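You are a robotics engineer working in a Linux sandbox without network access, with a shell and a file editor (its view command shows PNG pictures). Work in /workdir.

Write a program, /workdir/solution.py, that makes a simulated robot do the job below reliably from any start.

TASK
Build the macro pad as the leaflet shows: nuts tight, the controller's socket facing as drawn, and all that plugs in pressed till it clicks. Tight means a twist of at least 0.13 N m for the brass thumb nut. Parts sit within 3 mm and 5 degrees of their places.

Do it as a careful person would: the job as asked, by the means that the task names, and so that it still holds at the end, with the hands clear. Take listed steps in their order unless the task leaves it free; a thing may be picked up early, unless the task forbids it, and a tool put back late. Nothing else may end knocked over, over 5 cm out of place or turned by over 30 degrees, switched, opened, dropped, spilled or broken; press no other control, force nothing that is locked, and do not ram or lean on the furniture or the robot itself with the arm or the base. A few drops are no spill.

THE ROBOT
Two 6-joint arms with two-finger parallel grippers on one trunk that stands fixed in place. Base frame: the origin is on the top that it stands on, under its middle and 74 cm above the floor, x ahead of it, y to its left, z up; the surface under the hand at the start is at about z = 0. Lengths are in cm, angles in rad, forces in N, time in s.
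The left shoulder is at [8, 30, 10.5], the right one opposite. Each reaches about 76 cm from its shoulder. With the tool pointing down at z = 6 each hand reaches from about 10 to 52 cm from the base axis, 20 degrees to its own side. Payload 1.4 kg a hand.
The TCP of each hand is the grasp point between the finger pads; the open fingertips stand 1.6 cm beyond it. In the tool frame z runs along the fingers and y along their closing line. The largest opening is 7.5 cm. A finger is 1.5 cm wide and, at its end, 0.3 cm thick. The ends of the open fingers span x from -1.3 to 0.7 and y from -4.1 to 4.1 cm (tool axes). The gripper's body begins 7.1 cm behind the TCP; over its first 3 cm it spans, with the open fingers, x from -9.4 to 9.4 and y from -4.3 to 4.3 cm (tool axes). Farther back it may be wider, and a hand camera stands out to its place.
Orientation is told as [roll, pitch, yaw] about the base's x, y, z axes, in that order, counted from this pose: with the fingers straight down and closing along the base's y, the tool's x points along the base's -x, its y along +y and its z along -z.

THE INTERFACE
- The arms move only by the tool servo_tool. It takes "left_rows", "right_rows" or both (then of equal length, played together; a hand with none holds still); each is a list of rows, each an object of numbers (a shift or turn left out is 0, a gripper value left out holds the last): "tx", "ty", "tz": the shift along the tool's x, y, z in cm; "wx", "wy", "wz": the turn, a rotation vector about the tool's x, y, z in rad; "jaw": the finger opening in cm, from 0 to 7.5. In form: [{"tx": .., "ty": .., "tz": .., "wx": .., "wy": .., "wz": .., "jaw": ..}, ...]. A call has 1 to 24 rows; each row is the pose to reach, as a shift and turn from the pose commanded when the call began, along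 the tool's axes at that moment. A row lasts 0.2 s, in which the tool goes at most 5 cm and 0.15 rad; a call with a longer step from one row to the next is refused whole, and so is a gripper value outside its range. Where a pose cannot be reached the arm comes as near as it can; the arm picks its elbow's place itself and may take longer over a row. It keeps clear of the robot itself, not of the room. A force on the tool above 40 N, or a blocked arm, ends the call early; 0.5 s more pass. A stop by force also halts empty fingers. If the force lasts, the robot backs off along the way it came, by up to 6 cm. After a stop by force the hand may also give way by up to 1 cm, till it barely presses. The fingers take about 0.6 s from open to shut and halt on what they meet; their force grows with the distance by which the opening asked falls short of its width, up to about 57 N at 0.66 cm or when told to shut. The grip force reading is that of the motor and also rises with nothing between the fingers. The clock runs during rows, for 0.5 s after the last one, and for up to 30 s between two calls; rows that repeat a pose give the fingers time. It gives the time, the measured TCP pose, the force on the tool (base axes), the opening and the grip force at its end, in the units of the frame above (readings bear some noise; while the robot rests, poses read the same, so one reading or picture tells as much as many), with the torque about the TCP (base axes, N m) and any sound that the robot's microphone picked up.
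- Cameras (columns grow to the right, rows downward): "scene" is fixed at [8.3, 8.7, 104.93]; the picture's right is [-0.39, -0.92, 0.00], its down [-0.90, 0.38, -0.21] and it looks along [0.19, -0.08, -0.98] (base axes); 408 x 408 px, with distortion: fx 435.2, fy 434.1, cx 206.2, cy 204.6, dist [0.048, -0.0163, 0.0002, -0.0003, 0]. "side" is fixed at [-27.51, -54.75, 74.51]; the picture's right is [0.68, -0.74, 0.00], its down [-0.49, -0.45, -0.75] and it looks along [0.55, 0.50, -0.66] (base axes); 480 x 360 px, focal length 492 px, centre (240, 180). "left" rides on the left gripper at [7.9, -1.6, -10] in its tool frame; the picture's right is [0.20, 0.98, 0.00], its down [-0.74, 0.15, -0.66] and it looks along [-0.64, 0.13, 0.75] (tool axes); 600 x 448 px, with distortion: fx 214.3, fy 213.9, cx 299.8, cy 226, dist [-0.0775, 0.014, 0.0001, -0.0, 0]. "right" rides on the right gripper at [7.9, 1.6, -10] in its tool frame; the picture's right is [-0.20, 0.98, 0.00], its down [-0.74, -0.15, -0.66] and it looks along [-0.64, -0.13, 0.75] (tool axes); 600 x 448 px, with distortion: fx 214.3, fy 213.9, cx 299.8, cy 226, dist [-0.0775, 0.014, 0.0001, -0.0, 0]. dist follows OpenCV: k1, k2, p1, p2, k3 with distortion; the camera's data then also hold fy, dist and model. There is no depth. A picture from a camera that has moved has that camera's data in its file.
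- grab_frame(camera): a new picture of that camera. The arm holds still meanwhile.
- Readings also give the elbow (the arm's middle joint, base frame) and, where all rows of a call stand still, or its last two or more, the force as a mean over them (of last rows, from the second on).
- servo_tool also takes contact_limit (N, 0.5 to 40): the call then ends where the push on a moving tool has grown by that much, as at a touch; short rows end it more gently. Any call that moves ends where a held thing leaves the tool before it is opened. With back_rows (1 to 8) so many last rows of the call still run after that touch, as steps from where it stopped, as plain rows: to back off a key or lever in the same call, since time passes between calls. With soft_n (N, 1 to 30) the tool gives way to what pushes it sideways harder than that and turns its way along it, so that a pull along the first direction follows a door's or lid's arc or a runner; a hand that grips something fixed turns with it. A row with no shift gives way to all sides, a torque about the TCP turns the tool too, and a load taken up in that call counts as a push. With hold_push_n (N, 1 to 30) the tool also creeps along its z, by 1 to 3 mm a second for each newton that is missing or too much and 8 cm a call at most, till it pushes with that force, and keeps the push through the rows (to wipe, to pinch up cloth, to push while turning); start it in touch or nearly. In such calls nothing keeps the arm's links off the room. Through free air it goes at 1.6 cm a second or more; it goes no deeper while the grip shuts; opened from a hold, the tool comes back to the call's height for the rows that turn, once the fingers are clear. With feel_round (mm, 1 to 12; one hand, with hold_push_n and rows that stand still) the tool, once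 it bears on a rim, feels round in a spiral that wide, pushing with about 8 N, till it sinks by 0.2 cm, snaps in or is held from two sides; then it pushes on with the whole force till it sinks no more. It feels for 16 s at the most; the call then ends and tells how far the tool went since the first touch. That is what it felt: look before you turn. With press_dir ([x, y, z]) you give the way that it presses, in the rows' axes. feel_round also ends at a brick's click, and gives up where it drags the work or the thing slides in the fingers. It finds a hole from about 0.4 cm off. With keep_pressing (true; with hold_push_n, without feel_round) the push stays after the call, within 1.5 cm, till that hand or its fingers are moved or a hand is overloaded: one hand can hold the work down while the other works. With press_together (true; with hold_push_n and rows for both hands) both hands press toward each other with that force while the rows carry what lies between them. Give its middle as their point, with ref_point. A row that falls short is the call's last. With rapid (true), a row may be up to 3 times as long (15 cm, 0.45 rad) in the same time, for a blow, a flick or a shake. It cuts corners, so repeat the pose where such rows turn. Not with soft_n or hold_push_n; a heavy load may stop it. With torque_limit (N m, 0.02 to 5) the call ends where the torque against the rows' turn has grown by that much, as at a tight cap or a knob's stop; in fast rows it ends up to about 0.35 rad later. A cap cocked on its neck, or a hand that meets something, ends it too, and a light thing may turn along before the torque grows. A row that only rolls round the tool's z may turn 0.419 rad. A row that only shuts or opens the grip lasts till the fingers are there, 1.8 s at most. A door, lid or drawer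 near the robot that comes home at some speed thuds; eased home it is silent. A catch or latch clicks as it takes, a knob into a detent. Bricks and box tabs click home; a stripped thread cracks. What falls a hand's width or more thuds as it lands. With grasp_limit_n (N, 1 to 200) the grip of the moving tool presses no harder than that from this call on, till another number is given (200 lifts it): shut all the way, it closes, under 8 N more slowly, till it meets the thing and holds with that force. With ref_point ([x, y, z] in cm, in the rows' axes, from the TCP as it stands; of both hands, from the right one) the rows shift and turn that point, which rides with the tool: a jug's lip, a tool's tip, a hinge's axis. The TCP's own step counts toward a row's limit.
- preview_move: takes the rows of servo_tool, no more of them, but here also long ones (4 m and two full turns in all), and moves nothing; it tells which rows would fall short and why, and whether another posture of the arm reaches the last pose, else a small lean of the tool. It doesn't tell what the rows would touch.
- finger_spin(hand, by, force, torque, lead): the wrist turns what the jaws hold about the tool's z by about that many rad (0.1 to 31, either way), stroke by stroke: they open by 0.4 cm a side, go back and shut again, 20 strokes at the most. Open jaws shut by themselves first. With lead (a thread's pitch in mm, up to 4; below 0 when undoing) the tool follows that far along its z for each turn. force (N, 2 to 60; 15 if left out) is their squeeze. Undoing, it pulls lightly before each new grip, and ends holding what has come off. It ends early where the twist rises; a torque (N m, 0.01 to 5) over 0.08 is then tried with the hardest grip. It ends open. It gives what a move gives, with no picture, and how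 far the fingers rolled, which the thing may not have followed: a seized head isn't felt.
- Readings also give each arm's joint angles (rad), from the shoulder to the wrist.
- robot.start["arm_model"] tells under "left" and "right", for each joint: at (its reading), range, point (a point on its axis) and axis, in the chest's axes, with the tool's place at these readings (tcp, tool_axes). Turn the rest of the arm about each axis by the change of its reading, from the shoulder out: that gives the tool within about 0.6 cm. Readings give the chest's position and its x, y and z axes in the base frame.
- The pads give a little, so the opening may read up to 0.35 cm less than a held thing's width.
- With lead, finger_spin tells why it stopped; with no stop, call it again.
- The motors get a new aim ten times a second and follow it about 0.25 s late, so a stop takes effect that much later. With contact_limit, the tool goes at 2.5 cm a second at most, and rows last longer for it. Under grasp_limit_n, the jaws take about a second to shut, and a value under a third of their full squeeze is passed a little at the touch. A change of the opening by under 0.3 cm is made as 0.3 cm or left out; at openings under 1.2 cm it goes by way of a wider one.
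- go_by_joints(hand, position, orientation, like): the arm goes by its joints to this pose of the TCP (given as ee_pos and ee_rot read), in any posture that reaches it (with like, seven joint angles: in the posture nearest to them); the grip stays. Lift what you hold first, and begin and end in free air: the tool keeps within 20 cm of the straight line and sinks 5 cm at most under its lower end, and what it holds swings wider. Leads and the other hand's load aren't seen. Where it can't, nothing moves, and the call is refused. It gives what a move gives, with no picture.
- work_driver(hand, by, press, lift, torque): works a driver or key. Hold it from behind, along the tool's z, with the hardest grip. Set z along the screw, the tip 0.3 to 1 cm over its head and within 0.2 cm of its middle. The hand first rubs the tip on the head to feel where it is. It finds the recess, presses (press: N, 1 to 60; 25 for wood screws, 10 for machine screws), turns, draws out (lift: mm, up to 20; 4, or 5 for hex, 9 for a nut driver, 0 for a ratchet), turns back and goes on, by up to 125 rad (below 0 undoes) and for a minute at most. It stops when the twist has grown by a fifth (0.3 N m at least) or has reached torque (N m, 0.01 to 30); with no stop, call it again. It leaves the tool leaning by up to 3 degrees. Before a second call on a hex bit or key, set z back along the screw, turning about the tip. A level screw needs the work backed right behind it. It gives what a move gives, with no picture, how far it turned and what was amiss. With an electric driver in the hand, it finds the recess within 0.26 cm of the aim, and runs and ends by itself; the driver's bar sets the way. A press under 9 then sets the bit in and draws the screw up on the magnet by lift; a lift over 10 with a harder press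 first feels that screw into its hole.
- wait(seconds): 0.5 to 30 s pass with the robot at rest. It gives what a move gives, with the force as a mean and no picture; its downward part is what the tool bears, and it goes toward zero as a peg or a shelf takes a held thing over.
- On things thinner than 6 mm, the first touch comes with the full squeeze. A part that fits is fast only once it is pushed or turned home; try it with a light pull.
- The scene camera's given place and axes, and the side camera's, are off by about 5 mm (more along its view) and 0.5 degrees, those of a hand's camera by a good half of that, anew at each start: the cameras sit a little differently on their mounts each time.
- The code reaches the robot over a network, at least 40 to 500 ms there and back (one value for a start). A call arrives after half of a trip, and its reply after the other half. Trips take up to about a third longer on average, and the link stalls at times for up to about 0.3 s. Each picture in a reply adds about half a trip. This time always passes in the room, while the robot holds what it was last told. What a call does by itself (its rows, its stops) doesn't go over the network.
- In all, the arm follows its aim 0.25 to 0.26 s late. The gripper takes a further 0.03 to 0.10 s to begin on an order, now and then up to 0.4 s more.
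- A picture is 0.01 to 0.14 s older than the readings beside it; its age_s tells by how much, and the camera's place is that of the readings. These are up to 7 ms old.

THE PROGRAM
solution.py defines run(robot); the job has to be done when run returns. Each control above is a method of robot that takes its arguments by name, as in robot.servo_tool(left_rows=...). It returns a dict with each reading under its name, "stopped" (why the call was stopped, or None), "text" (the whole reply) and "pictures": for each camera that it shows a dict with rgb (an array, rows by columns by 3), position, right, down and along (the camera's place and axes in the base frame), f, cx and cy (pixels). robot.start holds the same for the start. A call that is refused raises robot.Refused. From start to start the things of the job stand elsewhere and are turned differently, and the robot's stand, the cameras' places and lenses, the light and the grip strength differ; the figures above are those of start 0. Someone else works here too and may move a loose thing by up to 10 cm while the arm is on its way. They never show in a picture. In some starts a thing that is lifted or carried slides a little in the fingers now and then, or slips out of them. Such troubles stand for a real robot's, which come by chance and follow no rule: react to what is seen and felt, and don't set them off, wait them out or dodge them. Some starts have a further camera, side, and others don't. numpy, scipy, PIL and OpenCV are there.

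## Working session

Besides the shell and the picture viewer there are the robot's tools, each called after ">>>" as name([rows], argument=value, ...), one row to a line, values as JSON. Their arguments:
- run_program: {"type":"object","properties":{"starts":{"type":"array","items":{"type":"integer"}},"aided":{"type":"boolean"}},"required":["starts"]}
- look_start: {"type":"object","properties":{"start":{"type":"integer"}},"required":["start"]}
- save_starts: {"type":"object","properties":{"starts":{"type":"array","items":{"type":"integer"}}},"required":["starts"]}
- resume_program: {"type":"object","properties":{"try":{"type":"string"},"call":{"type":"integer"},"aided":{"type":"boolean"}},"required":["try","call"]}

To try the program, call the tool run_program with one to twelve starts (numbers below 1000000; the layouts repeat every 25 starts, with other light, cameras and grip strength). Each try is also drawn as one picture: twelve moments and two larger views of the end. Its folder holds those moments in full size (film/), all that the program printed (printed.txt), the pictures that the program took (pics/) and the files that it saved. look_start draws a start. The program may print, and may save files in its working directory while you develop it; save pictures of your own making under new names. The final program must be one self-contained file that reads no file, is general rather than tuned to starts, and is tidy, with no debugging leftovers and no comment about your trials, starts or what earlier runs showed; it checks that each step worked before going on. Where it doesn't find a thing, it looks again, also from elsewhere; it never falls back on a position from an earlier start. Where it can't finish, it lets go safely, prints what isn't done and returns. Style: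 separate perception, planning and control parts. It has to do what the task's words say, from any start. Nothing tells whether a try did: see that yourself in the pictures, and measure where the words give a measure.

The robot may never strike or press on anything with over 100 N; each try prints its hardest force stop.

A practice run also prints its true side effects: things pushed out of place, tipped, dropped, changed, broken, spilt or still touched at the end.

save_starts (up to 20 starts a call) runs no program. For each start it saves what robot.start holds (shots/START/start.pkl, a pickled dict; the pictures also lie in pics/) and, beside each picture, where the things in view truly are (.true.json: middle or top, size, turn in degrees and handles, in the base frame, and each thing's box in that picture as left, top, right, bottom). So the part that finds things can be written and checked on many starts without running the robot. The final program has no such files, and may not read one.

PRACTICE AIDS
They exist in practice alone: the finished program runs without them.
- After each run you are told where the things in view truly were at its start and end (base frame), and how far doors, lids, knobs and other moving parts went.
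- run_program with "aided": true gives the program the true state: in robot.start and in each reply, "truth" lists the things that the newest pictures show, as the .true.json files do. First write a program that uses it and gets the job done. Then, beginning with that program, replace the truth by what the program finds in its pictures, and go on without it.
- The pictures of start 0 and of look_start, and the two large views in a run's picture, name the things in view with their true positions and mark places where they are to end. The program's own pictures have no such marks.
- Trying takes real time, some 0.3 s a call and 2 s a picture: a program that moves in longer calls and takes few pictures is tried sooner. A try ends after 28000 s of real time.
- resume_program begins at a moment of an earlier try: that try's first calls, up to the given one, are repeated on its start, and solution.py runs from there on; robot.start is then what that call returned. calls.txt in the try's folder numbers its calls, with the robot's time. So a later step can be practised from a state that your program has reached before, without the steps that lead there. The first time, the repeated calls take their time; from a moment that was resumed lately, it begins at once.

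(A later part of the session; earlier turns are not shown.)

```bash
cd /workdir; cat src/40_scene.py src/50_room.py
```

```text
# ================================================================ perception: the whole table

ON_PAD = np.array([0.2, 0.2, 0.05, 0.003, 0.003, 0.01])      # how far the pad may be from where it was last seen


def table_end(views):
    """The y at which the table ends on the right, as far as the right hand has seen it."""
    grid = Grid(1.0, (0, 48), (-110, -28))
    rgb, worth = mosaic([view for view in views if view.body.side == "right"], grid, 0.0)
    seen = worth > 0.8
    share = (table_like(tones(rgb)) & seen).sum(0) / np.maximum(seen.sum(0), 8)
    bare = np.convolve(share, np.ones(3) / 3, "same") < 0.15
    return float(grid.y[0, np.nonzero(bare[:-1])[0].max(initial=0)] + 2)


class Scene:
    """All that the views have told about the table."""

    def __init__(self, bodies):
        self.atlas = Atlas(bodies)
        self.views = []              # those that tell where the table is bare
        self.marks = {}              # plate: Landmark, for the plates that lie open to view
        self.finds = []              # what looks like loose small parts
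        self.last_seen = {}          # thing: pose, for things that are lost
        self.refuted = collections.defaultdict(list)      # plate: poses at which a close look did not show it
        self.top = None              # the pad's highest layer so far
        self.pad_in_top = None       # the pad's frame, whose origin is the middle of its foot, in that layer's
        self.table_end = -40.0       # y of the table's right edge; other furniture stands beyond it
        self.kit_end = 40.0          # y beyond which things belong to another job
        self.leaflets = np.array([(47.0, y) for y in range(-100, 60, 2)])      # points along the leaflets' feet

    @property
    def pad(self):
        return levelled(self.marks[self.top].frame @ self.pad_in_top, 0)

    def in_kit(self, x, y, slack=0.0):
        return (x > -3) & (x < 62) & (y > self.table_end) & (y < self.kit_end + slack)

    def calibrate(self, views):
        """Finds the arms' errors and the plates in the views of a first survey."""
        self.views, self.atlas.views = list(views), list(views)
        for body in self.atlas.bodies:
            body.mount = shifted(*camera_shift([view for view in views if view.body is body])) @ body.mount
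        for view in views:
            view.update()
            view.mask_robot()
        self.atlas.settle_ties(tie_points(views))
        self.table_end = table_end(views)
        for _ in range(2):
            for plate in (TOP_FRAME, SWITCH_PLATE, BOARD, SPACER, CORK, BASE):
                if plate not in self.marks or not self.marks[plate].sightings:
                    self.marks.pop(plate, None)
                    self.find_plate(plate, views)
                if plate is TOP_FRAME and plate in self.marks:
                    self.kit_end = self.marks[plate].frame[1, 3] + 14
            for plate, mark in self.marks.items():
                sightings = [Sighting(view, plate, mark.frame, 0.3) for view in best_views(views, mark.frame, 12)]
                mark.sightings = [sighting for sighting in sightings if sighting.good]
            self.atlas.settle(4)
        self.take_stock(views)

    def take_stock(self, views):
        """Finds the small parts and the leaflets in the views of a whole survey."""
        self.views, self.finds = list(views), []
        self.find_parts(PARTS, views)
        grid = Grid(1.0, (43, 64), (self.table_end + 2, 50))
        points = grid.points(0.3)
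        blocked = (~self.vacant(points) & (self.heights(points, 1.0) == 0)).astype(np.uint8)
        blocked = cv2.morphologyEx(blocked, cv2.MORPH_CLOSE, np.ones((3, 3)))
        blocked = cv2.morphologyEx(blocked, cv2.MORPH_OPEN, np.ones((9, 15)))
        blocked[-1] = 1
        self.leaflets = np.c_[grid.x[blocked.argmax(0), 0] - 1.0, grid.y[0]]

    def find_plate(self, plate, views, slack=0.0):
        known = [(other, mark.frame) for other, mark in self.marks.items()]
        frame = find_plate(views, plate, lambda x, y: self.in_kit(x, y, slack) & (x < 50), known, self.refuted[plate])
        if frame is not None:
            self.note(plate, turned_like(plate, frame, self.last_seen[plate]) if plate in self.last_seen else frame)

    def find_parts(self, parts, views, near=None):
        def allowed(x, y):
            return self.in_kit(x, y) if near is None else self.in_kit(x, y, 10) & (np.hypot(x - near[0, 3], y - near[1, 3]) < 14)

        for view in views:
            self.mask_pad(view)
        fresh = find_parts(views, sorted({part.shades[0] for part in parts} | ({"black"} if DISPLAY in parts else set())), allowed)
        self.finds = fresh + [old for old in self.finds if all(distance(old.frame, new.frame) > 1.4 for new in fresh)]

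    def search(self, thing, views, near):
        """Looks for a lost thing in these views, near a place or everywhere."""
        if thing in LAYERS:
            self.find_plate(thing, views, 10.0)
        else:
            self.find_parts((thing,), views, near)

    def note(self, plate, frame):
        """Takes a plate as a landmark from now on."""
        heights = (plate.thickness,) if plate is BASE else (plate.thickness, STICK_TOP + plate.thickness)
        self.marks[plate] = Landmark(frame, (LAYER_TOP[plate],) if plate is self.top else heights)
        self.atlas.landmarks.append(self.marks[plate])

    def note_top(self, plate, frame, pad):
        """Takes a plate as the pad's highest layer."""
        self.marks.pop(self.top, None)
        self.top, self.pad_in_top = plate, inverse(levelled(frame, LAYER_TOP[plate])) @ pad
        self.note(plate, frame)

    def note_laid(self, plate, frame, pad, view):
        """Takes a plate as the pad's highest layer if the view shows it at this pose; False if it does not."""
        sighting = Sighting(view, plate, frame, 0.3)
        gap = twist_of(inverse(frame) @ sighting.frame)
        if not sighting.good or norm(gap[:2]) > 0.4 or gap[2] > 0.3 or norm(gap[3:5]) > 0.04:
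            return False
        seen = levelled(sighting.frame, frame[2, 3])
        self.note_top(plate, seen, blend(pad, seen @ inverse(frame) @ pad, 0.5))
        return True

    def expect(self, thing, frame):
        """Notes that a thing has been put at this pose."""
        if thing in LAYERS:
            self.note(thing, frame)
        else:
            self.finds.append(Find(thing, 1.0, frame))

    def lose(self, thing, frame):
        """Forgets that a thing is at this pose."""
        self.last_seen[thing] = frame
        self.marks.pop(thing, None)
        self.finds = [find for find in self.finds if find.part is not thing or distance(find.frame, frame) > 1.4]

    def whereabouts(self, thing):
        """A thing's pose; None if it is not known."""
        if thing in LAYERS:
            return self.marks[thing].frame if thing in self.marks else None
        finds = [find for find in self.finds if find.part is thing]
        return max(finds, key=lambda find: find.score).frame if finds else None

    def confirm(self, thing, frame, view):
        """A thing's pose as a close view shows it; None if it is not where it was thought to be."""
        if thing in LAYERS:
            sighting = Sighting(view, thing, frame, 0.3)
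            if sighting.good and (thing.turns > 1 or facing([view], thing, sighting.frame) > -0.15):
                return sighting.frame
            self.refuted[thing].append(frame)
            self.lose(thing, frame)
            return None
        self.lose(thing, frame)
        self.find_parts((thing,), [view], frame)
        near = [turned_like(thing, find.frame, frame) for find in self.finds if find.part is thing]
        return next((seen for seen in near if norm(twist_of(inverse(frame) @ seen) * [1, 1, 1, 4, 4, 4]) < 1.0), None)

    def add(self, view):
        """Takes in a new view."""
        self.views.append(view)
        self.atlas.views.append(view)
        for plate, mark in self.marks.items():
            if best_views([view], mark.frame, 1):
                sighting = Sighting(view, plate, mark.frame, 0.2)
                if sighting.good:
                    mark.sightings.append(sighting)
        self.atlas.settle(1)
        for old in self.atlas.views[-20:-1]:
            old.forget()
        for old in self.atlas.views[:-20]:
            old.retire()

    def pad_in(self, view):
        """The pad's frame as one view shows it; None if the pad is not where it was."""
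        frame = self.marks[self.top].frame
        fit = Fit([view], self.top, frame, ON_PAD, (6, 4, 3, 2, 2))
        if fit.refuted:
            self.lose(self.top, frame)
            return None
        if fit.good and norm(twist_of(inverse(frame) @ fit.frame) * [1, 1, 0, 0, 0, 8]) > 0.3:
            self.note(self.top, fit.frame)
        return levelled(fit.frame, fit.frame[2, 3]) @ self.pad_in_top

    def mask_pad(self, view):
        if self.top in self.marks:
            view.mask_solid(carry(self.pad, np.vstack([slab(HALF_LENGTH + 0.2, HALF_WIDTH + 0.2, 0, LAYER_TOP[self.top]),
                                                       slab(POST_U + 1, 1.5, PAD_TOP)])))

    def things(self):
        """Each thing whose pose is known, with that pose."""
        best = {part: sorted((find for find in self.finds if find.part is part), key=lambda find: -find.score) for part in PARTS}
        return ([(plate, mark.frame) for plate, mark in self.marks.items()]
                + [(part, find.frame) for part, finds in best.items() for find in finds[:2 if part is NUT else 1]])

    def heights(self, points, margin, but=()):
        """How high the known things, but for these, reach at these points."""
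        tops = np.zeros(points.shape[:-1])
        for thing, frame in self.things():
            if thing not in but:
                inside, above = over(thing, frame, points, margin)
                tops = np.maximum(tops, inside * (PAD_TOP if thing is self.top else points[..., 2] - above + thing.top))
        return tops

    def lying_on(self, plate):
        """The loose plate that lies on this one, if there is any."""
        points = carry(self.marks[plate].frame, [(u, v, 0) for u in np.linspace(-9.8, 9.8, 21) for v in (-2.6, 0, 2.6)])
        for other, mark in self.marks.items():
            inside, above = over(other, mark.frame, points, 0.0)
            if other not in (plate, self.top) and inside.any() and np.median(above[inside]) < 0:
                return other
        return None

    def vacant(self, points):
        """Whether some view sees bare table through each of these points."""
        seen = np.zeros(points.shape[:-1], bool)
        for view in self.views:
            seen |= (sample(view.bare, view.project(points), cv2.INTER_NEAREST, cv2.BORDER_CONSTANT) > 0) & (view.sharpness(points) > 4)
        return seen


# ================================================================ planning: ways through the air

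# The trunk between the arms, as balls (x, y, z, radius).
MAST = np.array([(0, 0, 0, 6.2), (0, 0, 3.5, 6.2), (0, 0, 8, 4.8), (0, 0, 12, 3.8)]
                + [(-0.25 * (z - 12), 0, z, 3.4) for z in range(16, 50, 4)], float)
BENCH_GAP, BENCH_PIPE = 6.4, (3.7, 8.3, 1.1)      # beyond the table's right edge: a bench, and a pipe (gap, z, radius)
LEAFLET_SLOPE = 1.08
CRUISE = 8.6          # the grasp point's height between places
NO_LOAD = np.zeros((0, 4))


def ball_gaps(first, second):
    return np.linalg.norm(first[:, None, :3] - second[:, :3], axis=-1) - first[:, None, 3] - second[:, 3]


def carry_balls(frame, balls):
    return np.c_[carry(frame, balls[:, :3]), balls[:, 3]]


def finger_balls(opening):
    slices = ((0, 0.2, 1.0, 0.6), (-0.7, 0.3, -0.5, 1.3), (-1.2, 0.6, -2.5, 1.7), (-3, 0.8, -4, 1.8),
              (-0.8, 1.0, -5.5, 1.7), (-4.6, 1.0, -5.7, 1.7))
    return np.array([(x, side * (opening / 2 + y), z, radius) for x, y, z, radius in slices for side in (-1, 1)])


class Room:
    """What the arms have to keep clear of."""

    def __init__(self, scene):
        self.scene = scene

    def margin(self, balls):
        """The least gap between these balls and the furniture, the leaflets and the trunk."""
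        x, y, z, radius = balls.T
        beyond = self.scene.table_end - y
        gaps = [BENCH_GAP - beyond - radius, np.hypot(BENCH_PIPE[0] - beyond, BENCH_PIPE[1] - z) - BENCH_PIPE[2] - radius,
                ball_gaps(balls, MAST)]
        if x.max() > 35:
            feet, places = self.scene.leaflets.T[:, :, None]
            front = (feet - x) * math.sin(LEAFLET_SLOPE) + z * math.cos(LEAFLET_SLOPE)
            gaps.append(np.hypot(np.maximum(front, 0), np.maximum(np.abs(y - places) - 1, 0)) - radius)
        return min(gap.min() for gap in gaps)

    def headroom(self, balls):
        """The least gap between these balls and the things on the table."""
        low = balls[balls[:, 2] - balls[:, 3] < 6]
        return (low[:, 2] - low[:, 3] - np.maximum(self.scene.heights(low[:, :3], 1.5), 1.2)).min() if len(low) else math.inf

    def clearance(self, body, hand, opening=WIDE_OPEN, load=NO_LOAD, others=NO_LOAD):
        """The least gap of an arm with its hand at this pose to the room, to itself and to other balls."""
        joints = body.posture(hand, 0.015)
        if joints is None:
            return -math.inf
        links, gripper = body.arm_balls(joints), body.hand_balls(joints)
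        moving = np.vstack([gripper[:-2], carry_balls(hand, np.vstack([finger_balls(opening), load]))])
        whole = np.vstack([moving, gripper[-2:], links[11:]])
        return min(self.margin(whole), self.headroom(gripper), ball_gaps(moving, links[:10]).min() + 0.6,
                   ball_gaps(whole, others).min(initial=99) - 1.0)

    def parking(self, body):
        """Where a hand waits."""
        for bearing in np.sign(body.chain.foot[1]) * np.radians([45, 30, 15, 0]):
            hand = tool_pose([*(body.chain.foot + 22 * np.array([math.cos(bearing), math.sin(bearing)])), 11], bearing)
            if self.clearance(body, hand) > 3.5:
                break
        return hand


def raised(body, hand, height):
    """The pose above another at this height; where the arm can't get there, as high as it can."""
    for level in np.arange(height, hand[2, 3], -1.0):
        higher = body.leaning(shifted(z=level - hand[2, 3]) @ hand, 0.2)
        if higher is not None:
            return higher
    return hand


def sweep(body, start, end, inner=None):
    """Poses from one pose to another round the arm's foot, by way of an inner radius if one is given."""
    def polar(hand):
        away = hand[:2, 3] - body.chain.foot
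        bearing = math.atan2(away[1], away[0])
        return np.array([norm(away), bearing, hand[2, 3], wrapped(hand_yaw(hand) - bearing)])

    marks = [polar(start), polar(end)]
    leans = [pose(rotation(-UP * hand_yaw(hand)) @ hand[:3, :3]) for hand in (start, end)]
    if inner is not None:
        marks[1:1] = [np.r_[inner, mark[1], max(mark[2], CRUISE), mark[3]] for mark in marks]
    legs = [max(math.hypot(b[0] - a[0], (b[1] - a[1]) * max(a[0], b[0]), b[2] - a[2]) / 4.0,
                abs(b[1] + b[3] - a[1] - a[3]) / 0.135, abs(b[3] - a[3]) / 0.2, 1e-3) for a, b in zip(marks, marks[1:])]
    count = math.ceil(max(sum(legs), norm(turn_vector(inverse(leans[0]) @ leans[1])) / 0.1))
    stations, path = np.cumsum([0] + legs) / sum(legs), []
    for share in np.arange(1, count) / count:
        reach, bearing, height, turn = (np.interp(share, stations, values) for values in np.array(marks).T)
        spot = body.chain.foot + reach * np.array([math.cos(bearing), math.sin(bearing)])
        hand = flat_pose(*spot, height, bearing + turn) @ blend(*leans, share)
        leant = body.leaning(hand)
        path.append(hand if leant is None else leant)
    return path + [end]


def route(room, body, start, goal, opening=WIDE_OPEN, load=NO_LOAD, others=NO_LOAD):
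    """Poses that lead up from the start, across and down to the goal; None if no way is clear."""
    def clear(hand):
        return room.clearance(body, hand, opening, load, others)

    def sag(hand):
        return CRUISE - 3.6 - carry(hand, load[:, :3])[:, 2].min(initial=99)

    first, last = raised(body, start, CRUISE), raised(body, goal, CRUISE)
    needed = min(2.0, max(clear(first), 0.0), clear(last)) - 0.4
    if needed < -0.4:
        return None
    ways = []
    for inner in (None, 30.0, 22.0):
        path = sweep(body, first, last, inner)
        lack = max(max(needed - clear(hand), sag(hand) - max(sag(first), sag(last), 0)) for hand in path)
        ways.append((lack, [first] + path + [goal]))
        if lack <= 0:
            break
    lack, path = min(ways, key=lambda way: way[0])
    return path if lack < 1.0 else None


class Survey:
    """Chooses the places to look from, so that the table is seen twice and from many postures."""

    GOOD = 4.5      # pixels per cm
    LEAST_GAIN = {"left": 4, "right": 14}      # cells

    def __init__(self, room, lens, variant, near=None):
        self.room, self.lens, self.variant, self.grid = room, lens, variant, Grid(2.0)
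        self.points = self.grid.points(0.5)
        x, y = self.grid.x, self.grid.y
        wanted = (x > 1) & (x < 54) & (y < min(28, room.scene.kit_end)) if near is None else np.hypot(x - near[0, 3], y - near[1, 3]) < 13
        wanted &= np.hypot(x, y) > 7
        self.wanted = {"left": wanted & (y > -6), "right": wanted & (y < 8)}
        self.seen = np.zeros(self.grid.shape)
        self.candidates, self.rolls = {}, {"left": [], "right": []}

    def concerns(self, body):
        return self.wanted[body.side].sum() > 20

    def _cover(self, camera, clear):
        pixels = self.lens.project(carry(inverse(camera), self.points))
        steep = camera[2, 3] / np.linalg.norm(self.points - camera[:3, 3], axis=-1)
        return clear(pixels) & (level_sharpness(self.lens, camera, self.points) * steep > self.GOOD)

    def add(self, view):
        self.rolls[view.body.side].append(view.body.joints(view.reading)[5])
        self.seen += self._cover(view.camera, lambda pixels: view.shows(pixels, 12))

    def _prepare(self, body):
        free = cv2.erode(beside_gripper(self.lens, body, WIDE_OPEN), np.ones((25, 25)), borderValue=0)
        found = []
        for reach, bearing, turn, pitch in itertools.product(
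                (17, 25, 33, 39), np.radians(np.arange(-100, 101, 20) + 7 * self.variant % 20), (-1.7, -0.85, 0, 0.85, 1.7), (0.25, 0)):
            spot = body.chain.foot + reach * np.array([math.cos(bearing), math.sin(bearing)])
            hand = tool_pose([*spot, 11.5], bearing + turn, pitch)
            joints = body.posture(hand, 0.06)
            if joints is not None:
                cover = self._cover(hand @ body.camera_in_hand(),
                                    lambda pixels: sample(free, pixels, cv2.INTER_NEAREST, cv2.BORDER_CONSTANT) > 0)
                found.append((hand, joints, cover))
        return found

    def next_way(self, body, start, others):
        """The way to the pose that shows most of the wanted cells still unseen; None if none is worth it."""
        if body.side not in self.candidates:
            self.candidates[body.side] = self._prepare(body)
        need = np.select([self.seen == 0, self.seen == 1], [1.0, 0.3]) * self.wanted[body.side]
        need *= self.grid.y > self.room.scene.table_end
        options, here = self.candidates[body.side], body.chain.solve(start, stretch=True)
        gains = np.array([need[cover].sum() for _, _, cover in options])
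        effort = np.array([1 + 0.12 * np.abs(joints - here).max()
                           + 0.3 * (np.abs(self.rolls[body.side] - joints[5]) < 0.6).sum() for _, joints, _ in options])
        for index in np.argsort(-gains / effort):
            hand = options[index][0]
            if gains[index] >= self.LEAST_GAIN[body.side] and self.room.clearance(body, hand, others=others) > 3.5:
                way = route(self.room, body, start, hand, others=others)
                if way is not None:
                    del options[index]
                    return way
        return None
```

```bash
cd /workdir; cat src/55_grasps.py src/60_arm.py
```

```text
# ================================================================ planning: grasps

HARDEST = 200.0
PLATE_GRIP = 15.0
PLATE_BITE = 0.5          # how far the fingertips reach past the middle of a plate's edge, if the table lets them
NUT_OPENING = 3.2
ALONG, ACROSS = (0.0, math.pi), (math.pi / 2, -math.pi / 2)      # the hand's yaws at which its fingers close along v, along u
PITCHES = (0.0, -0.2, 0.2, -0.4, 0.4, -0.55, 0.55, -0.7, 0.7)

# For fitting a part: how high over its foot the fingertips end, and the hand's yaws that leave the fingers room on the pad.
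FITTING = {NUT: (0.4, ()), KNOB: (0.5, ALONG), CONTROLLER: (0.8, ACROSS), DISPLAY: (0.45, ALONG + ACROSS),
           **{part: (0.78, ALONG) for part in SWITCHES.values()}, **{part: (0.4, ALONG) for part in CAPS.values()}}


class Grasp:
    """A way to hold a thing."""

    def __init__(self, tips, yaw, pitch, width, gap, cost, force=HARDEST, fitting=True, touching=False):
        self.hand = tool_pose(tips, yaw, pitch) @ shifted(z=-FINGERTIP)      # in the thing's frame
        self.yaw, self.cost, self.force = yaw, cost + 3 * abs(pitch), force
        self.width, self.opening = width, width + gap
        self.fitting = fitting        # whether the thing can be built in as it is held
        self.touching = touching      # whether the fingertips are set on something before they shut

    def sweep(self):
        """Points in the hand's frame that the fingers' ends take up as they come down open and shut."""
        across = (self.width / 2 + 0.35, self.opening / 2 + 0.1, self.opening / 2 + 0.45)
        along = ((-0.6, 1.4), (0, 1.4), (0.65, 1.4), (-1.2, 0.7), (0.7, 0.7), (-2.4, -0.7), (-0.8, -0.7), (0.7, -0.7), (-3.3, -1.8))
        return np.array([(x, side * y, z) for x, z in along for y in across for side in (-1, 1)])


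def fingertips(opening):
    return np.vstack([finger_corners(opening, side)[:4] for side in (-1, 1)])


def plate_grasps(plate, frame):
    """Ways to take a plate: by its long edges, and the circuit board also by its encoder."""
    grasps, heavy = [], plate is BASE
    for yaw, pitch, u in itertools.product(ALONG, PITCHES, (0, -1, 1) if heavy else (0, -1.6, 1.6, -3.2, 3.2, -4.8, 4.8)):
        tips = np.array([u, 0, -plate.thickness / 2]) + PLATE_BITE * tool_pose([0, 0, 0], yaw, pitch)[:3, 2]
        grasp = Grasp(tips, yaw, pitch, 2 * HALF_WIDTH - 0.05, 1.25, (1.0 if heavy else 0.3) * abs(u), HARDEST if heavy else PLATE_GRIP)
        lowest = carry(frame @ grasp.hand, fingertips(grasp.opening))[:, 2].min()
        grasp.hand = shifted(z=max(-lowest, 0) / frame[2, 2]) @ grasp.hand
        grasp.cost, grasp.touching = grasp.cost + 2 * max(-lowest, 0), lowest < 0.15
        grasps.append(grasp)
    if plate is BOARD:
        grasps += [Grasp([KNOB_U, 0, 0.17 + 0.4 * abs(pitch)], yaw, pitch, 1.15, 1.2, 0.8)
                   for yaw in ALONG + ACROSS for pitch in (0, -0.2, 0.2, -0.4)]
    return grasps


@functools.cache
def part_grasps(part):
    """Ways to take a small part: upright ones with which it can be fitted, and any with which it can be moved."""
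    grasps, tips = [], [0, 0, FITTING[part][0]]
    for yaw in ALONG + ACROSS if part.turns else np.arange(-5, 7) * math.pi / 6:
        width = 2 * part.half_sizes[0 if yaw in ACROSS else 1] - 0.12
        if part is not CONTROLLER:
            grasps.append(Grasp(tips, yaw, 0, width, 1.0, 0))
        elif yaw in ACROSS:
            grasps.append(Grasp(tips, yaw, 0, 0.89, 0.56, 0, touching=True))      # by the header on its board
        grasps += [Grasp([0, 0, 0.3 + 0.55 * abs(pitch)], yaw, pitch, width, 1.1, 0.3 * width, fitting=False) for pitch in PITCHES]
    return grasps


# ================================================================ planning: moves

Move = collections.namedtuple("Move", "cost body grasp target")


class Planner:
    """Chooses the arm, the grasp and the place for each move.

    Where a thing may go is given as its landings: a function of an arm's body and a grasp that lists (cost, pose).
    """

    def __init__(self, room, bodies):
        self.room, self.scene, self.bodies = room, room.scene, bodies
        self.tried = []      # poses in which a hand has gone for something

    def others(self):
        """For each arm's body, the balls of the other arm as it waits."""
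        postures = {body: body.posture(self.room.parking(body), 0) for body in self.bodies}
        return {body: np.vstack([other.arm_balls(postures[other]), other.hand_balls(postures[other])])
                for body, other in zip(self.bodies, self.bodies[::-1])}

    def strain(self, body, hand, opening, load=NO_LOAD):
        """The cost of working with the hand in this pose and just above it; infinite where that can't be done."""
        gap = self.room.clearance(body, hand, opening, load, self.others[body])
        if gap > 0.1:
            gap = min(gap, self.room.clearance(body, shifted(z=3.5) @ hand, opening, load, self.others[body]))
        if gap <= 0.1:
            return math.inf
        slack = min(body.slack(body.posture(place, 0)).min() for place in (hand, shifted(z=3.5) @ hand))
        return 1.5 * max(1.5 - gap, 0) + 4 * max(0.2 - slack, 0) if slack > 0.04 else math.inf

    def obstruction(self, hands, grasps, but):
        """For each pose of a hand with its grasp, the cost of what is or may be in the fingers' way."""
        points = np.array([carry(hand, grasp.sweep()) for hand, grasp in zip(hands, grasps)])
        struck = (points[..., 2] < self.scene.heights(points, 0.15, but)) & (points[..., 2] > 0)
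        unsure = (points[..., 2] < 1.8) & ~self.scene.vacant(points)
        return 0.08 * unsure.sum(1) + 3.0 * struck.any(1) + 0.5 * struck.sum(1)

    def moves(self, thing, frame, landings):
        """All the ways to take a thing at this pose to one of its landings."""
        for grasp in plate_grasps(thing, frame) if thing in LAYERS else part_grasps(thing):
            for body in self.bodies:
                if body.posture(frame @ grasp.hand) is not None:
                    cost, target = min(landings(body, grasp), key=lambda landing: landing[0], default=(math.inf, None))
                    if cost < math.inf:
                        cost += grasp.cost + self.strain(body, frame @ grasp.hand, grasp.opening)
                    if cost < math.inf:
                        yield Move(cost, body, grasp, target)

    def ranked(self, thing, frame, landings):
        """Those moves, the safest first."""
        moves = list(self.moves(thing, frame, landings))
        if not moves:
            return []
        hands = [frame @ move.grasp.hand for move in moves]
        costs = self.obstruction(hands, [move.grasp for move in moves], (thing,))
        costs += [1.5 * sum(norm(twist_of(inverse(hand) @ old) * [1, 1, 1, 4, 4, 4]) < 0.7 for old in self.tried) for hand in hands]
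        return sorted((move._replace(cost=move.cost + cost) for move, cost in zip(moves, costs)), key=lambda move: move.cost)

    def stack_landings(self, plate, pad):
        """A plate's poses on the stack, in the pad's frame."""
        def landings(body, grasp):
            for turn in (np.eye(4), HALF_TURN)[:plate.turns]:
                target = shifted(z=LAYER_TOP[plate]) @ turn
                hand = pad @ target @ grasp.hand
                cost = self.strain(body, shifted(z=0.7) @ hand, grasp.opening)
                if cost < math.inf:
                    points = carry(shifted(z=0.4) @ hand, grasp.sweep())
                    yield cost + 3.0 * (points[:, 2] < self.scene.heights(points, 0.15, (plate, self.scene.top, BASE))).any(), target
        return landings

    def stroke(self, body, seat, pad):
        """The least and the greatest yaw between which a hand can turn a nut."""
        place = carry(pad, seat.place + [0, 0, 0.5 + FINGERTIP])
        away = place[:2] - body.chain.foot
        yaws = math.atan2(away[1], away[0]) + np.arange(-1.95, 2.0, 0.15)
        easy = [self.strain(body, tool_pose(place, yaw), NUT_OPENING) < 1.4 for yaw in yaws]
        runs = [[yaw for yaw, _ in run] for good, run in itertools.groupby(zip(yaws, easy), lambda pair: pair[1]) if good]
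        run = max(runs, key=len, default=[0.0])
        spare = max(run[-1] - run[0] - 2.9, 0) / 2
        return run[0] + spare, run[-1] - spare

    def approaches(self, body, seat, pad):
        """The yaws on the pad at which a hand can serve a seat, each with its cost."""
        if seat.part is NUT:
            low, high = self.stroke(body, seat, pad)
            return [(4 / (high - low) - 1.3, high - yaw_of(pad))] if high - low > 1.4 else []
        tips = seat.place + [0, 0, FITTING[seat.part][0] + FINGERTIP]
        costs = [(self.strain(body, pad @ tool_pose(tips, yaw), 3.5), yaw) for yaw in FITTING[seat.part][1]]
        return [(cost + 0.3 * (yaw != 0), yaw) for cost, yaw in costs if cost < math.inf]

    def seat_landings(self, seat, pad):
        """A small part's poses in its seat, in the pad's frame."""
        approaches, turns = {body: self.approaches(body, seat, pad) for body in self.bodies}, seat.part.turns

        def landings(body, grasp):
            return [(cost, flat_pose(*seat.place, yaw - grasp.yaw)) for cost, yaw in approaches[body]
                    if grasp.fitting and (turns == 0 or abs(wrapped(yaw - grasp.yaw, 2 * math.pi / turns)) < 0.1)]
        return landings

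    def hardship(self, pad):
        """The cost of the worst seat of a pad that stands here."""
        worst = 0.0
        for seat in NUT_SEATS + [PLUG_SEATS[i] for i in (0, 2, 5, -1)]:
            costs = [cost for body in self.bodies for cost, _ in self.approaches(body, seat, pad)]
            worst = max(worst, min(costs, default=math.inf))
            if worst == math.inf:
                break
        return worst

    def pad_on(self, base):
        """The pad's frame on a base at this pose, turned the way that is less work."""
        def work(pad):
            jobs = [(plate, self.stack_landings(plate, pad)) for plate in (BOARD, SWITCH_PLATE)]
            jobs.append((CONTROLLER, self.seat_landings(PLUG_SEATS[0], pad)))
            known = [(thing, self.scene.whereabouts(thing), landings) for thing, landings in jobs]
            return self.hardship(pad) + sum(min([move.cost for move in self.moves(*job)] + [4.0 if job[0] in LAYERS else 1.5])
                                            for job in known if job[1] is not None)
        return min((levelled(base, 0), levelled(base, 0) @ HALF_TURN), key=work)

    def free_places(self, thing, frame, margin):
        """Poses on the table with bare table all round, the handiest first."""
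        grid = Grid(1.0, (0, 48), (self.scene.table_end, self.scene.kit_end))
        points = grid.points(0.7)
        free = self.scene.vacant(points) | over(thing, frame, points, 1.0)[0] & (frame[2, 3] < thing.rest + 0.3)
        free = (free & (self.scene.heights(points, 0.5, (thing,) if thing in LAYERS else ()) == 0)).astype(np.uint8)
        reach = np.min([np.abs(np.linalg.norm(points[..., :2] - body.chain.foot, axis=-1) - 28) for body in self.bodies], 0)
        costs = 0.05 * np.maximum(reach - 5, 0) + 0.04 * np.linalg.norm(points[..., :2] - frame[:2, 3], axis=-1)
        window, places = Grid(1.0, (-13, 14), (-13, 14)).points(0), []
        for turn in np.arange(-5, 7) * math.pi / 6:
            yaw = yaw_of(frame) + turn
            footprint = over(thing, flat_pose(yaw=yaw), window, margin)[0].astype(np.uint8)
            cells = np.argwhere(cv2.erode(free, footprint, borderValue=0))
            places += [(costs[i, j] + 0.1 * abs(turn), i, j, yaw) for i, j in cells if thing in LAYERS or i % 2 == j % 2 == 0]
        return [flat_pose(grid.x[i, j], grid.y[i, j], thing.rest, yaw) for _, i, j, yaw in sorted(places)]

    def onto_table(self, thing, frame, holds, useful):
        """The first of these moves that can end on a free place of the table that is useful; None if none can."""
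        for margin in (1.6, 1.0) if thing in LAYERS else (2.6, 1.8):
            for target in self.free_places(thing, frame, margin):
                for move in holds:
                    load = carry_balls(inverse(move.grasp.hand), thing.balls)
                    if self.strain(move.body, target @ move.grasp.hand, move.grasp.opening, load) < 1.0:
                        if useful(target):
                            return move._replace(target=target)
                        break
        return None

    def aside(self, thing, frame, useful):
        """A move that puts a thing on a free place of the table that is useful; None if there is none."""
        moves = self.ranked(thing, frame, lambda body, grasp: [(0.0, None)])
        holds = [move for body in self.bodies for move in [move for move in moves if move.body is body][:2]]
        return self.onto_table(thing, frame, [move for move in moves if any(move is hold for hold in holds)
                                              and move.cost < moves[0].cost + 2.5], useful)

    def leads_to(self, thing, landings):
        """Tells of a place whether a thing can be taken from there straight to one of its landings."""
        return lambda place: any(move.cost < 1.5 for move in self.moves(thing, place, landings))

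    def inward(self, thing, frame):
        """A move that brings a thing nearer to where both hands reach; None if there is none."""
        return self.aside(thing, frame, lambda place: abs(place[1, 3]) < abs(frame[1, 3]) - 4 and 18 < place[0, 3] < 36)

    def next_move(self, thing, frame, landings):
        """The next move on a thing's way to one of its landings, and whether it is the last."""
        moves = self.ranked(thing, frame, landings)
        if moves and moves[0].cost < 4.0:
            return moves[0], True
        relay = self.aside(thing, frame, self.leads_to(thing, landings))
        if moves and (relay is None or relay.cost + 1.5 > moves[0].cost):
            return moves[0], True
        return relay or self.inward(thing, frame), False

    def clearing(self, plate, frame):
        """A move that gets a plate out of the way; None if there is none."""
        handy = self.scene.top and self.aside(plate, frame, self.leads_to(plate, self.stack_landings(plate, self.scene.pad)))
        return handy or self.aside(plate, frame, lambda place: True)

    def resiting(self, base):
        """A move that brings the base to where the hands can work better; None if it had best stay."""
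        def hardship(place):
            return min(self.hardship(levelled(place, 0) @ turn) for turn in (np.eye(4), HALF_TURN))

        here = hardship(base)
        if here < 1.5:
            return None
        move = self.aside(BASE, base, lambda place: self.hardship(levelled(place, 0)) < 0.8)
        return move if move or here < math.inf else self.aside(BASE, base, lambda place: hardship(place) < math.inf)


class SeatSearch:
    """Where a seat may be, given the places at which the part has not sunk into it."""

    def __init__(self, middle):
        span = np.arange(-0.6, 0.61, 0.03)
        self.places = np.stack(np.meshgrid(span, span), -1) + middle
        square = span ** 2 + span[:, None] ** 2
        self.chance = sum(np.exp(-square / (2 * spread ** 2)) / spread ** 2 for spread in (0.08, 0.18))

    def missed(self, place):
        self.chance *= 1 - 0.85 * np.exp(-(np.linalg.norm(self.places - place, axis=-1) / 0.1) ** 4)

    def best(self):
        return self.places.reshape(-1, 2)[cv2.GaussianBlur(self.chance, (0, 0), 2.5).argmax()]


# ================================================================ control: one arm

ROW_KEYS = ("tx", "ty", "tz", "wx", "wy", "wz")


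class Trouble(Exception):
    """A step did not work."""


class Arm:
    """One arm, moved to true poses of its hand."""

    def __init__(self, robot, side):
        self.robot, self.side = robot, side
        self.body = Body(side, robot.start)
        self.other = None
        self.thing = self.grasp = self.held = None      # what it holds, how, and that thing's pose in the hand's frame
        self.clicks = 0                                 # how many have been heard during its moves
        self.table_colour = TABLE_RGB
        self._note(robot.start)

    def _note(self, reply):
        self.reading, self.opening = read_pose(reply, self.side), reply[self.side + "_width"]

    @property
    def hand(self):
        return self.body.hand(self.reading)

    @property
    def load(self):
        return carry_balls(self.held, self.thing.balls) if self.thing else NO_LOAD

    def grips(self):
        """Whether the fingers stand as far apart as they do on the thing of its grasp."""
        return abs(self.opening - self.grasp.width) < 0.25

    def balls(self):
        joints = self.body.joints(self.reading)
        return np.vstack([self.body.arm_balls(joints), self.body.hand_balls(joints),
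                          carry_balls(self.hand, finger_balls(self.opening))])

    def view_of(self, picture):
        balls = np.vstack([self.body.arm_balls(self.body.joints(self.reading)), self.other.balls(), MAST])
        view = View(picture, self.body, self.reading, self.opening, balls, self.table_colour)
        self.table_colour = view.table
        return view

    def look(self):
        return self.view_of(self.robot.grab_frame(camera=self.side)["pictures"][self.side])

    def play(self, rows, **options):
        """Plays rows; True if a limit on the torque ended them."""
        try:
            reply = self.robot.servo_tool(**{self.side + "_rows": rows}, **options)
        except self.robot.Refused as refusal:
            raise Trouble(f"a move was refused: {refusal}")
        self._note(reply)
        self.clicks += any("heard" in line and ("snap" in line or "click" in line) for line in reply["text"].splitlines())
        if self.thing and not self.grips():
            raise Trouble(f"the {self.thing.name} has slipped")
        if reply["stopped"] and not ("torque_limit" in options and "torque" in reply["stopped"]):
            raise Trouble(reply["stopped"])
        return bool(reply["stopped"])

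    def _row(self, reading, jaw):
        row = dict(zip(ROW_KEYS, twist_of(inverse(self.reading) @ reading).tolist()))
        return row if jaw is None else dict(row, jaw=float(jaw))

    def follow(self, hands, jaw=None, stride=4.2, **options):
        """Moves the hand through these poses; the fingers go to the jaw once it has reached the first."""
        steps, last = [], self.reading
        for index, goal in enumerate(map(self.body.reading_for, hands)):
            gap = twist_of(inverse(last) @ goal)
            count = math.ceil(max(norm(gap[:3]) / stride, norm(gap[3:]) / 0.146, 0.5))
            steps += [(blend(last, goal, (i + 1) / count), jaw if index else None) for i in range(count)]
            last = goal
        while steps:
            gap = twist_of(inverse(self.reading) @ steps[0][0])
            count = math.ceil(max(norm(gap[:3]) / 4.9, norm(gap[3:]) / 0.148))
            steps[:0] = [(blend(self.reading, steps[0][0], i / count), None) for i in range(1, count)]
            count = next((i for i, (step, _) in enumerate(steps[:24]) if norm(turn_vector(inverse(self.reading) @ step)) > 3.0), 24)
            batch, steps = steps[:count], steps[count:]
            self.play([self._row(*step) for step in batch], **options)
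            if norm(self.reading[:3, 3] - batch[-1][0][:3, 3]) > 4:
                raise Trouble("the arm did not get there")

    def miss(self, hand, lever=3.0):
        """How far the hand is from a pose, counting a turn by what it does at the lever's end."""
        gap = twist_of(inverse(self.hand) @ hand)
        return math.hypot(norm(gap[:3]), lever * norm(gap[3:]))

    def settle(self, hand, within=0.12, lever=3.0, tries=3):
        """Corrects the hand's pose till it is near enough."""
        for _ in range(tries):
            if self.miss(hand, lever) > within:
                self.follow([hand], stride=1.5)

    def set_jaw(self, opening, **options):
        self.play([{"jaw": float(opening)}], **options)

    def press(self, force):
        """Goes straight down till the hand pushes with this force."""
        self.play([{}] * 4, hold_push_n=force, press_dir=(-self.hand[2, :3]).tolist())

    def nudge(self, shifts):
        """Shifts the hand's aim, one row for each shift (base axes, all from the present aim)."""
        self.play([dict(zip(ROW_KEYS, (self.hand[:3, :3].T @ shift).tolist())) for shift in np.array(shifts, float)])

    def twirl(self, place, yaw, jaw, step, **options):
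        """Sets the fingers, then turns the upright hand at a place to a yaw; True if a limit on the torque ended that."""
        start = hand_yaw(self.hand)
        turn = wrapped(yaw - start)
        hands = [tool_pose(place, start + turn * share) for share in np.linspace(0, 1, math.ceil(abs(turn) / step) + 1)[1:]]
        pause = [] if jaw is None else [{"jaw": jaw}] * 3
        return self.play(pause + [self._row(self.body.reading_for(hand), None) for hand in hands], **options)
```

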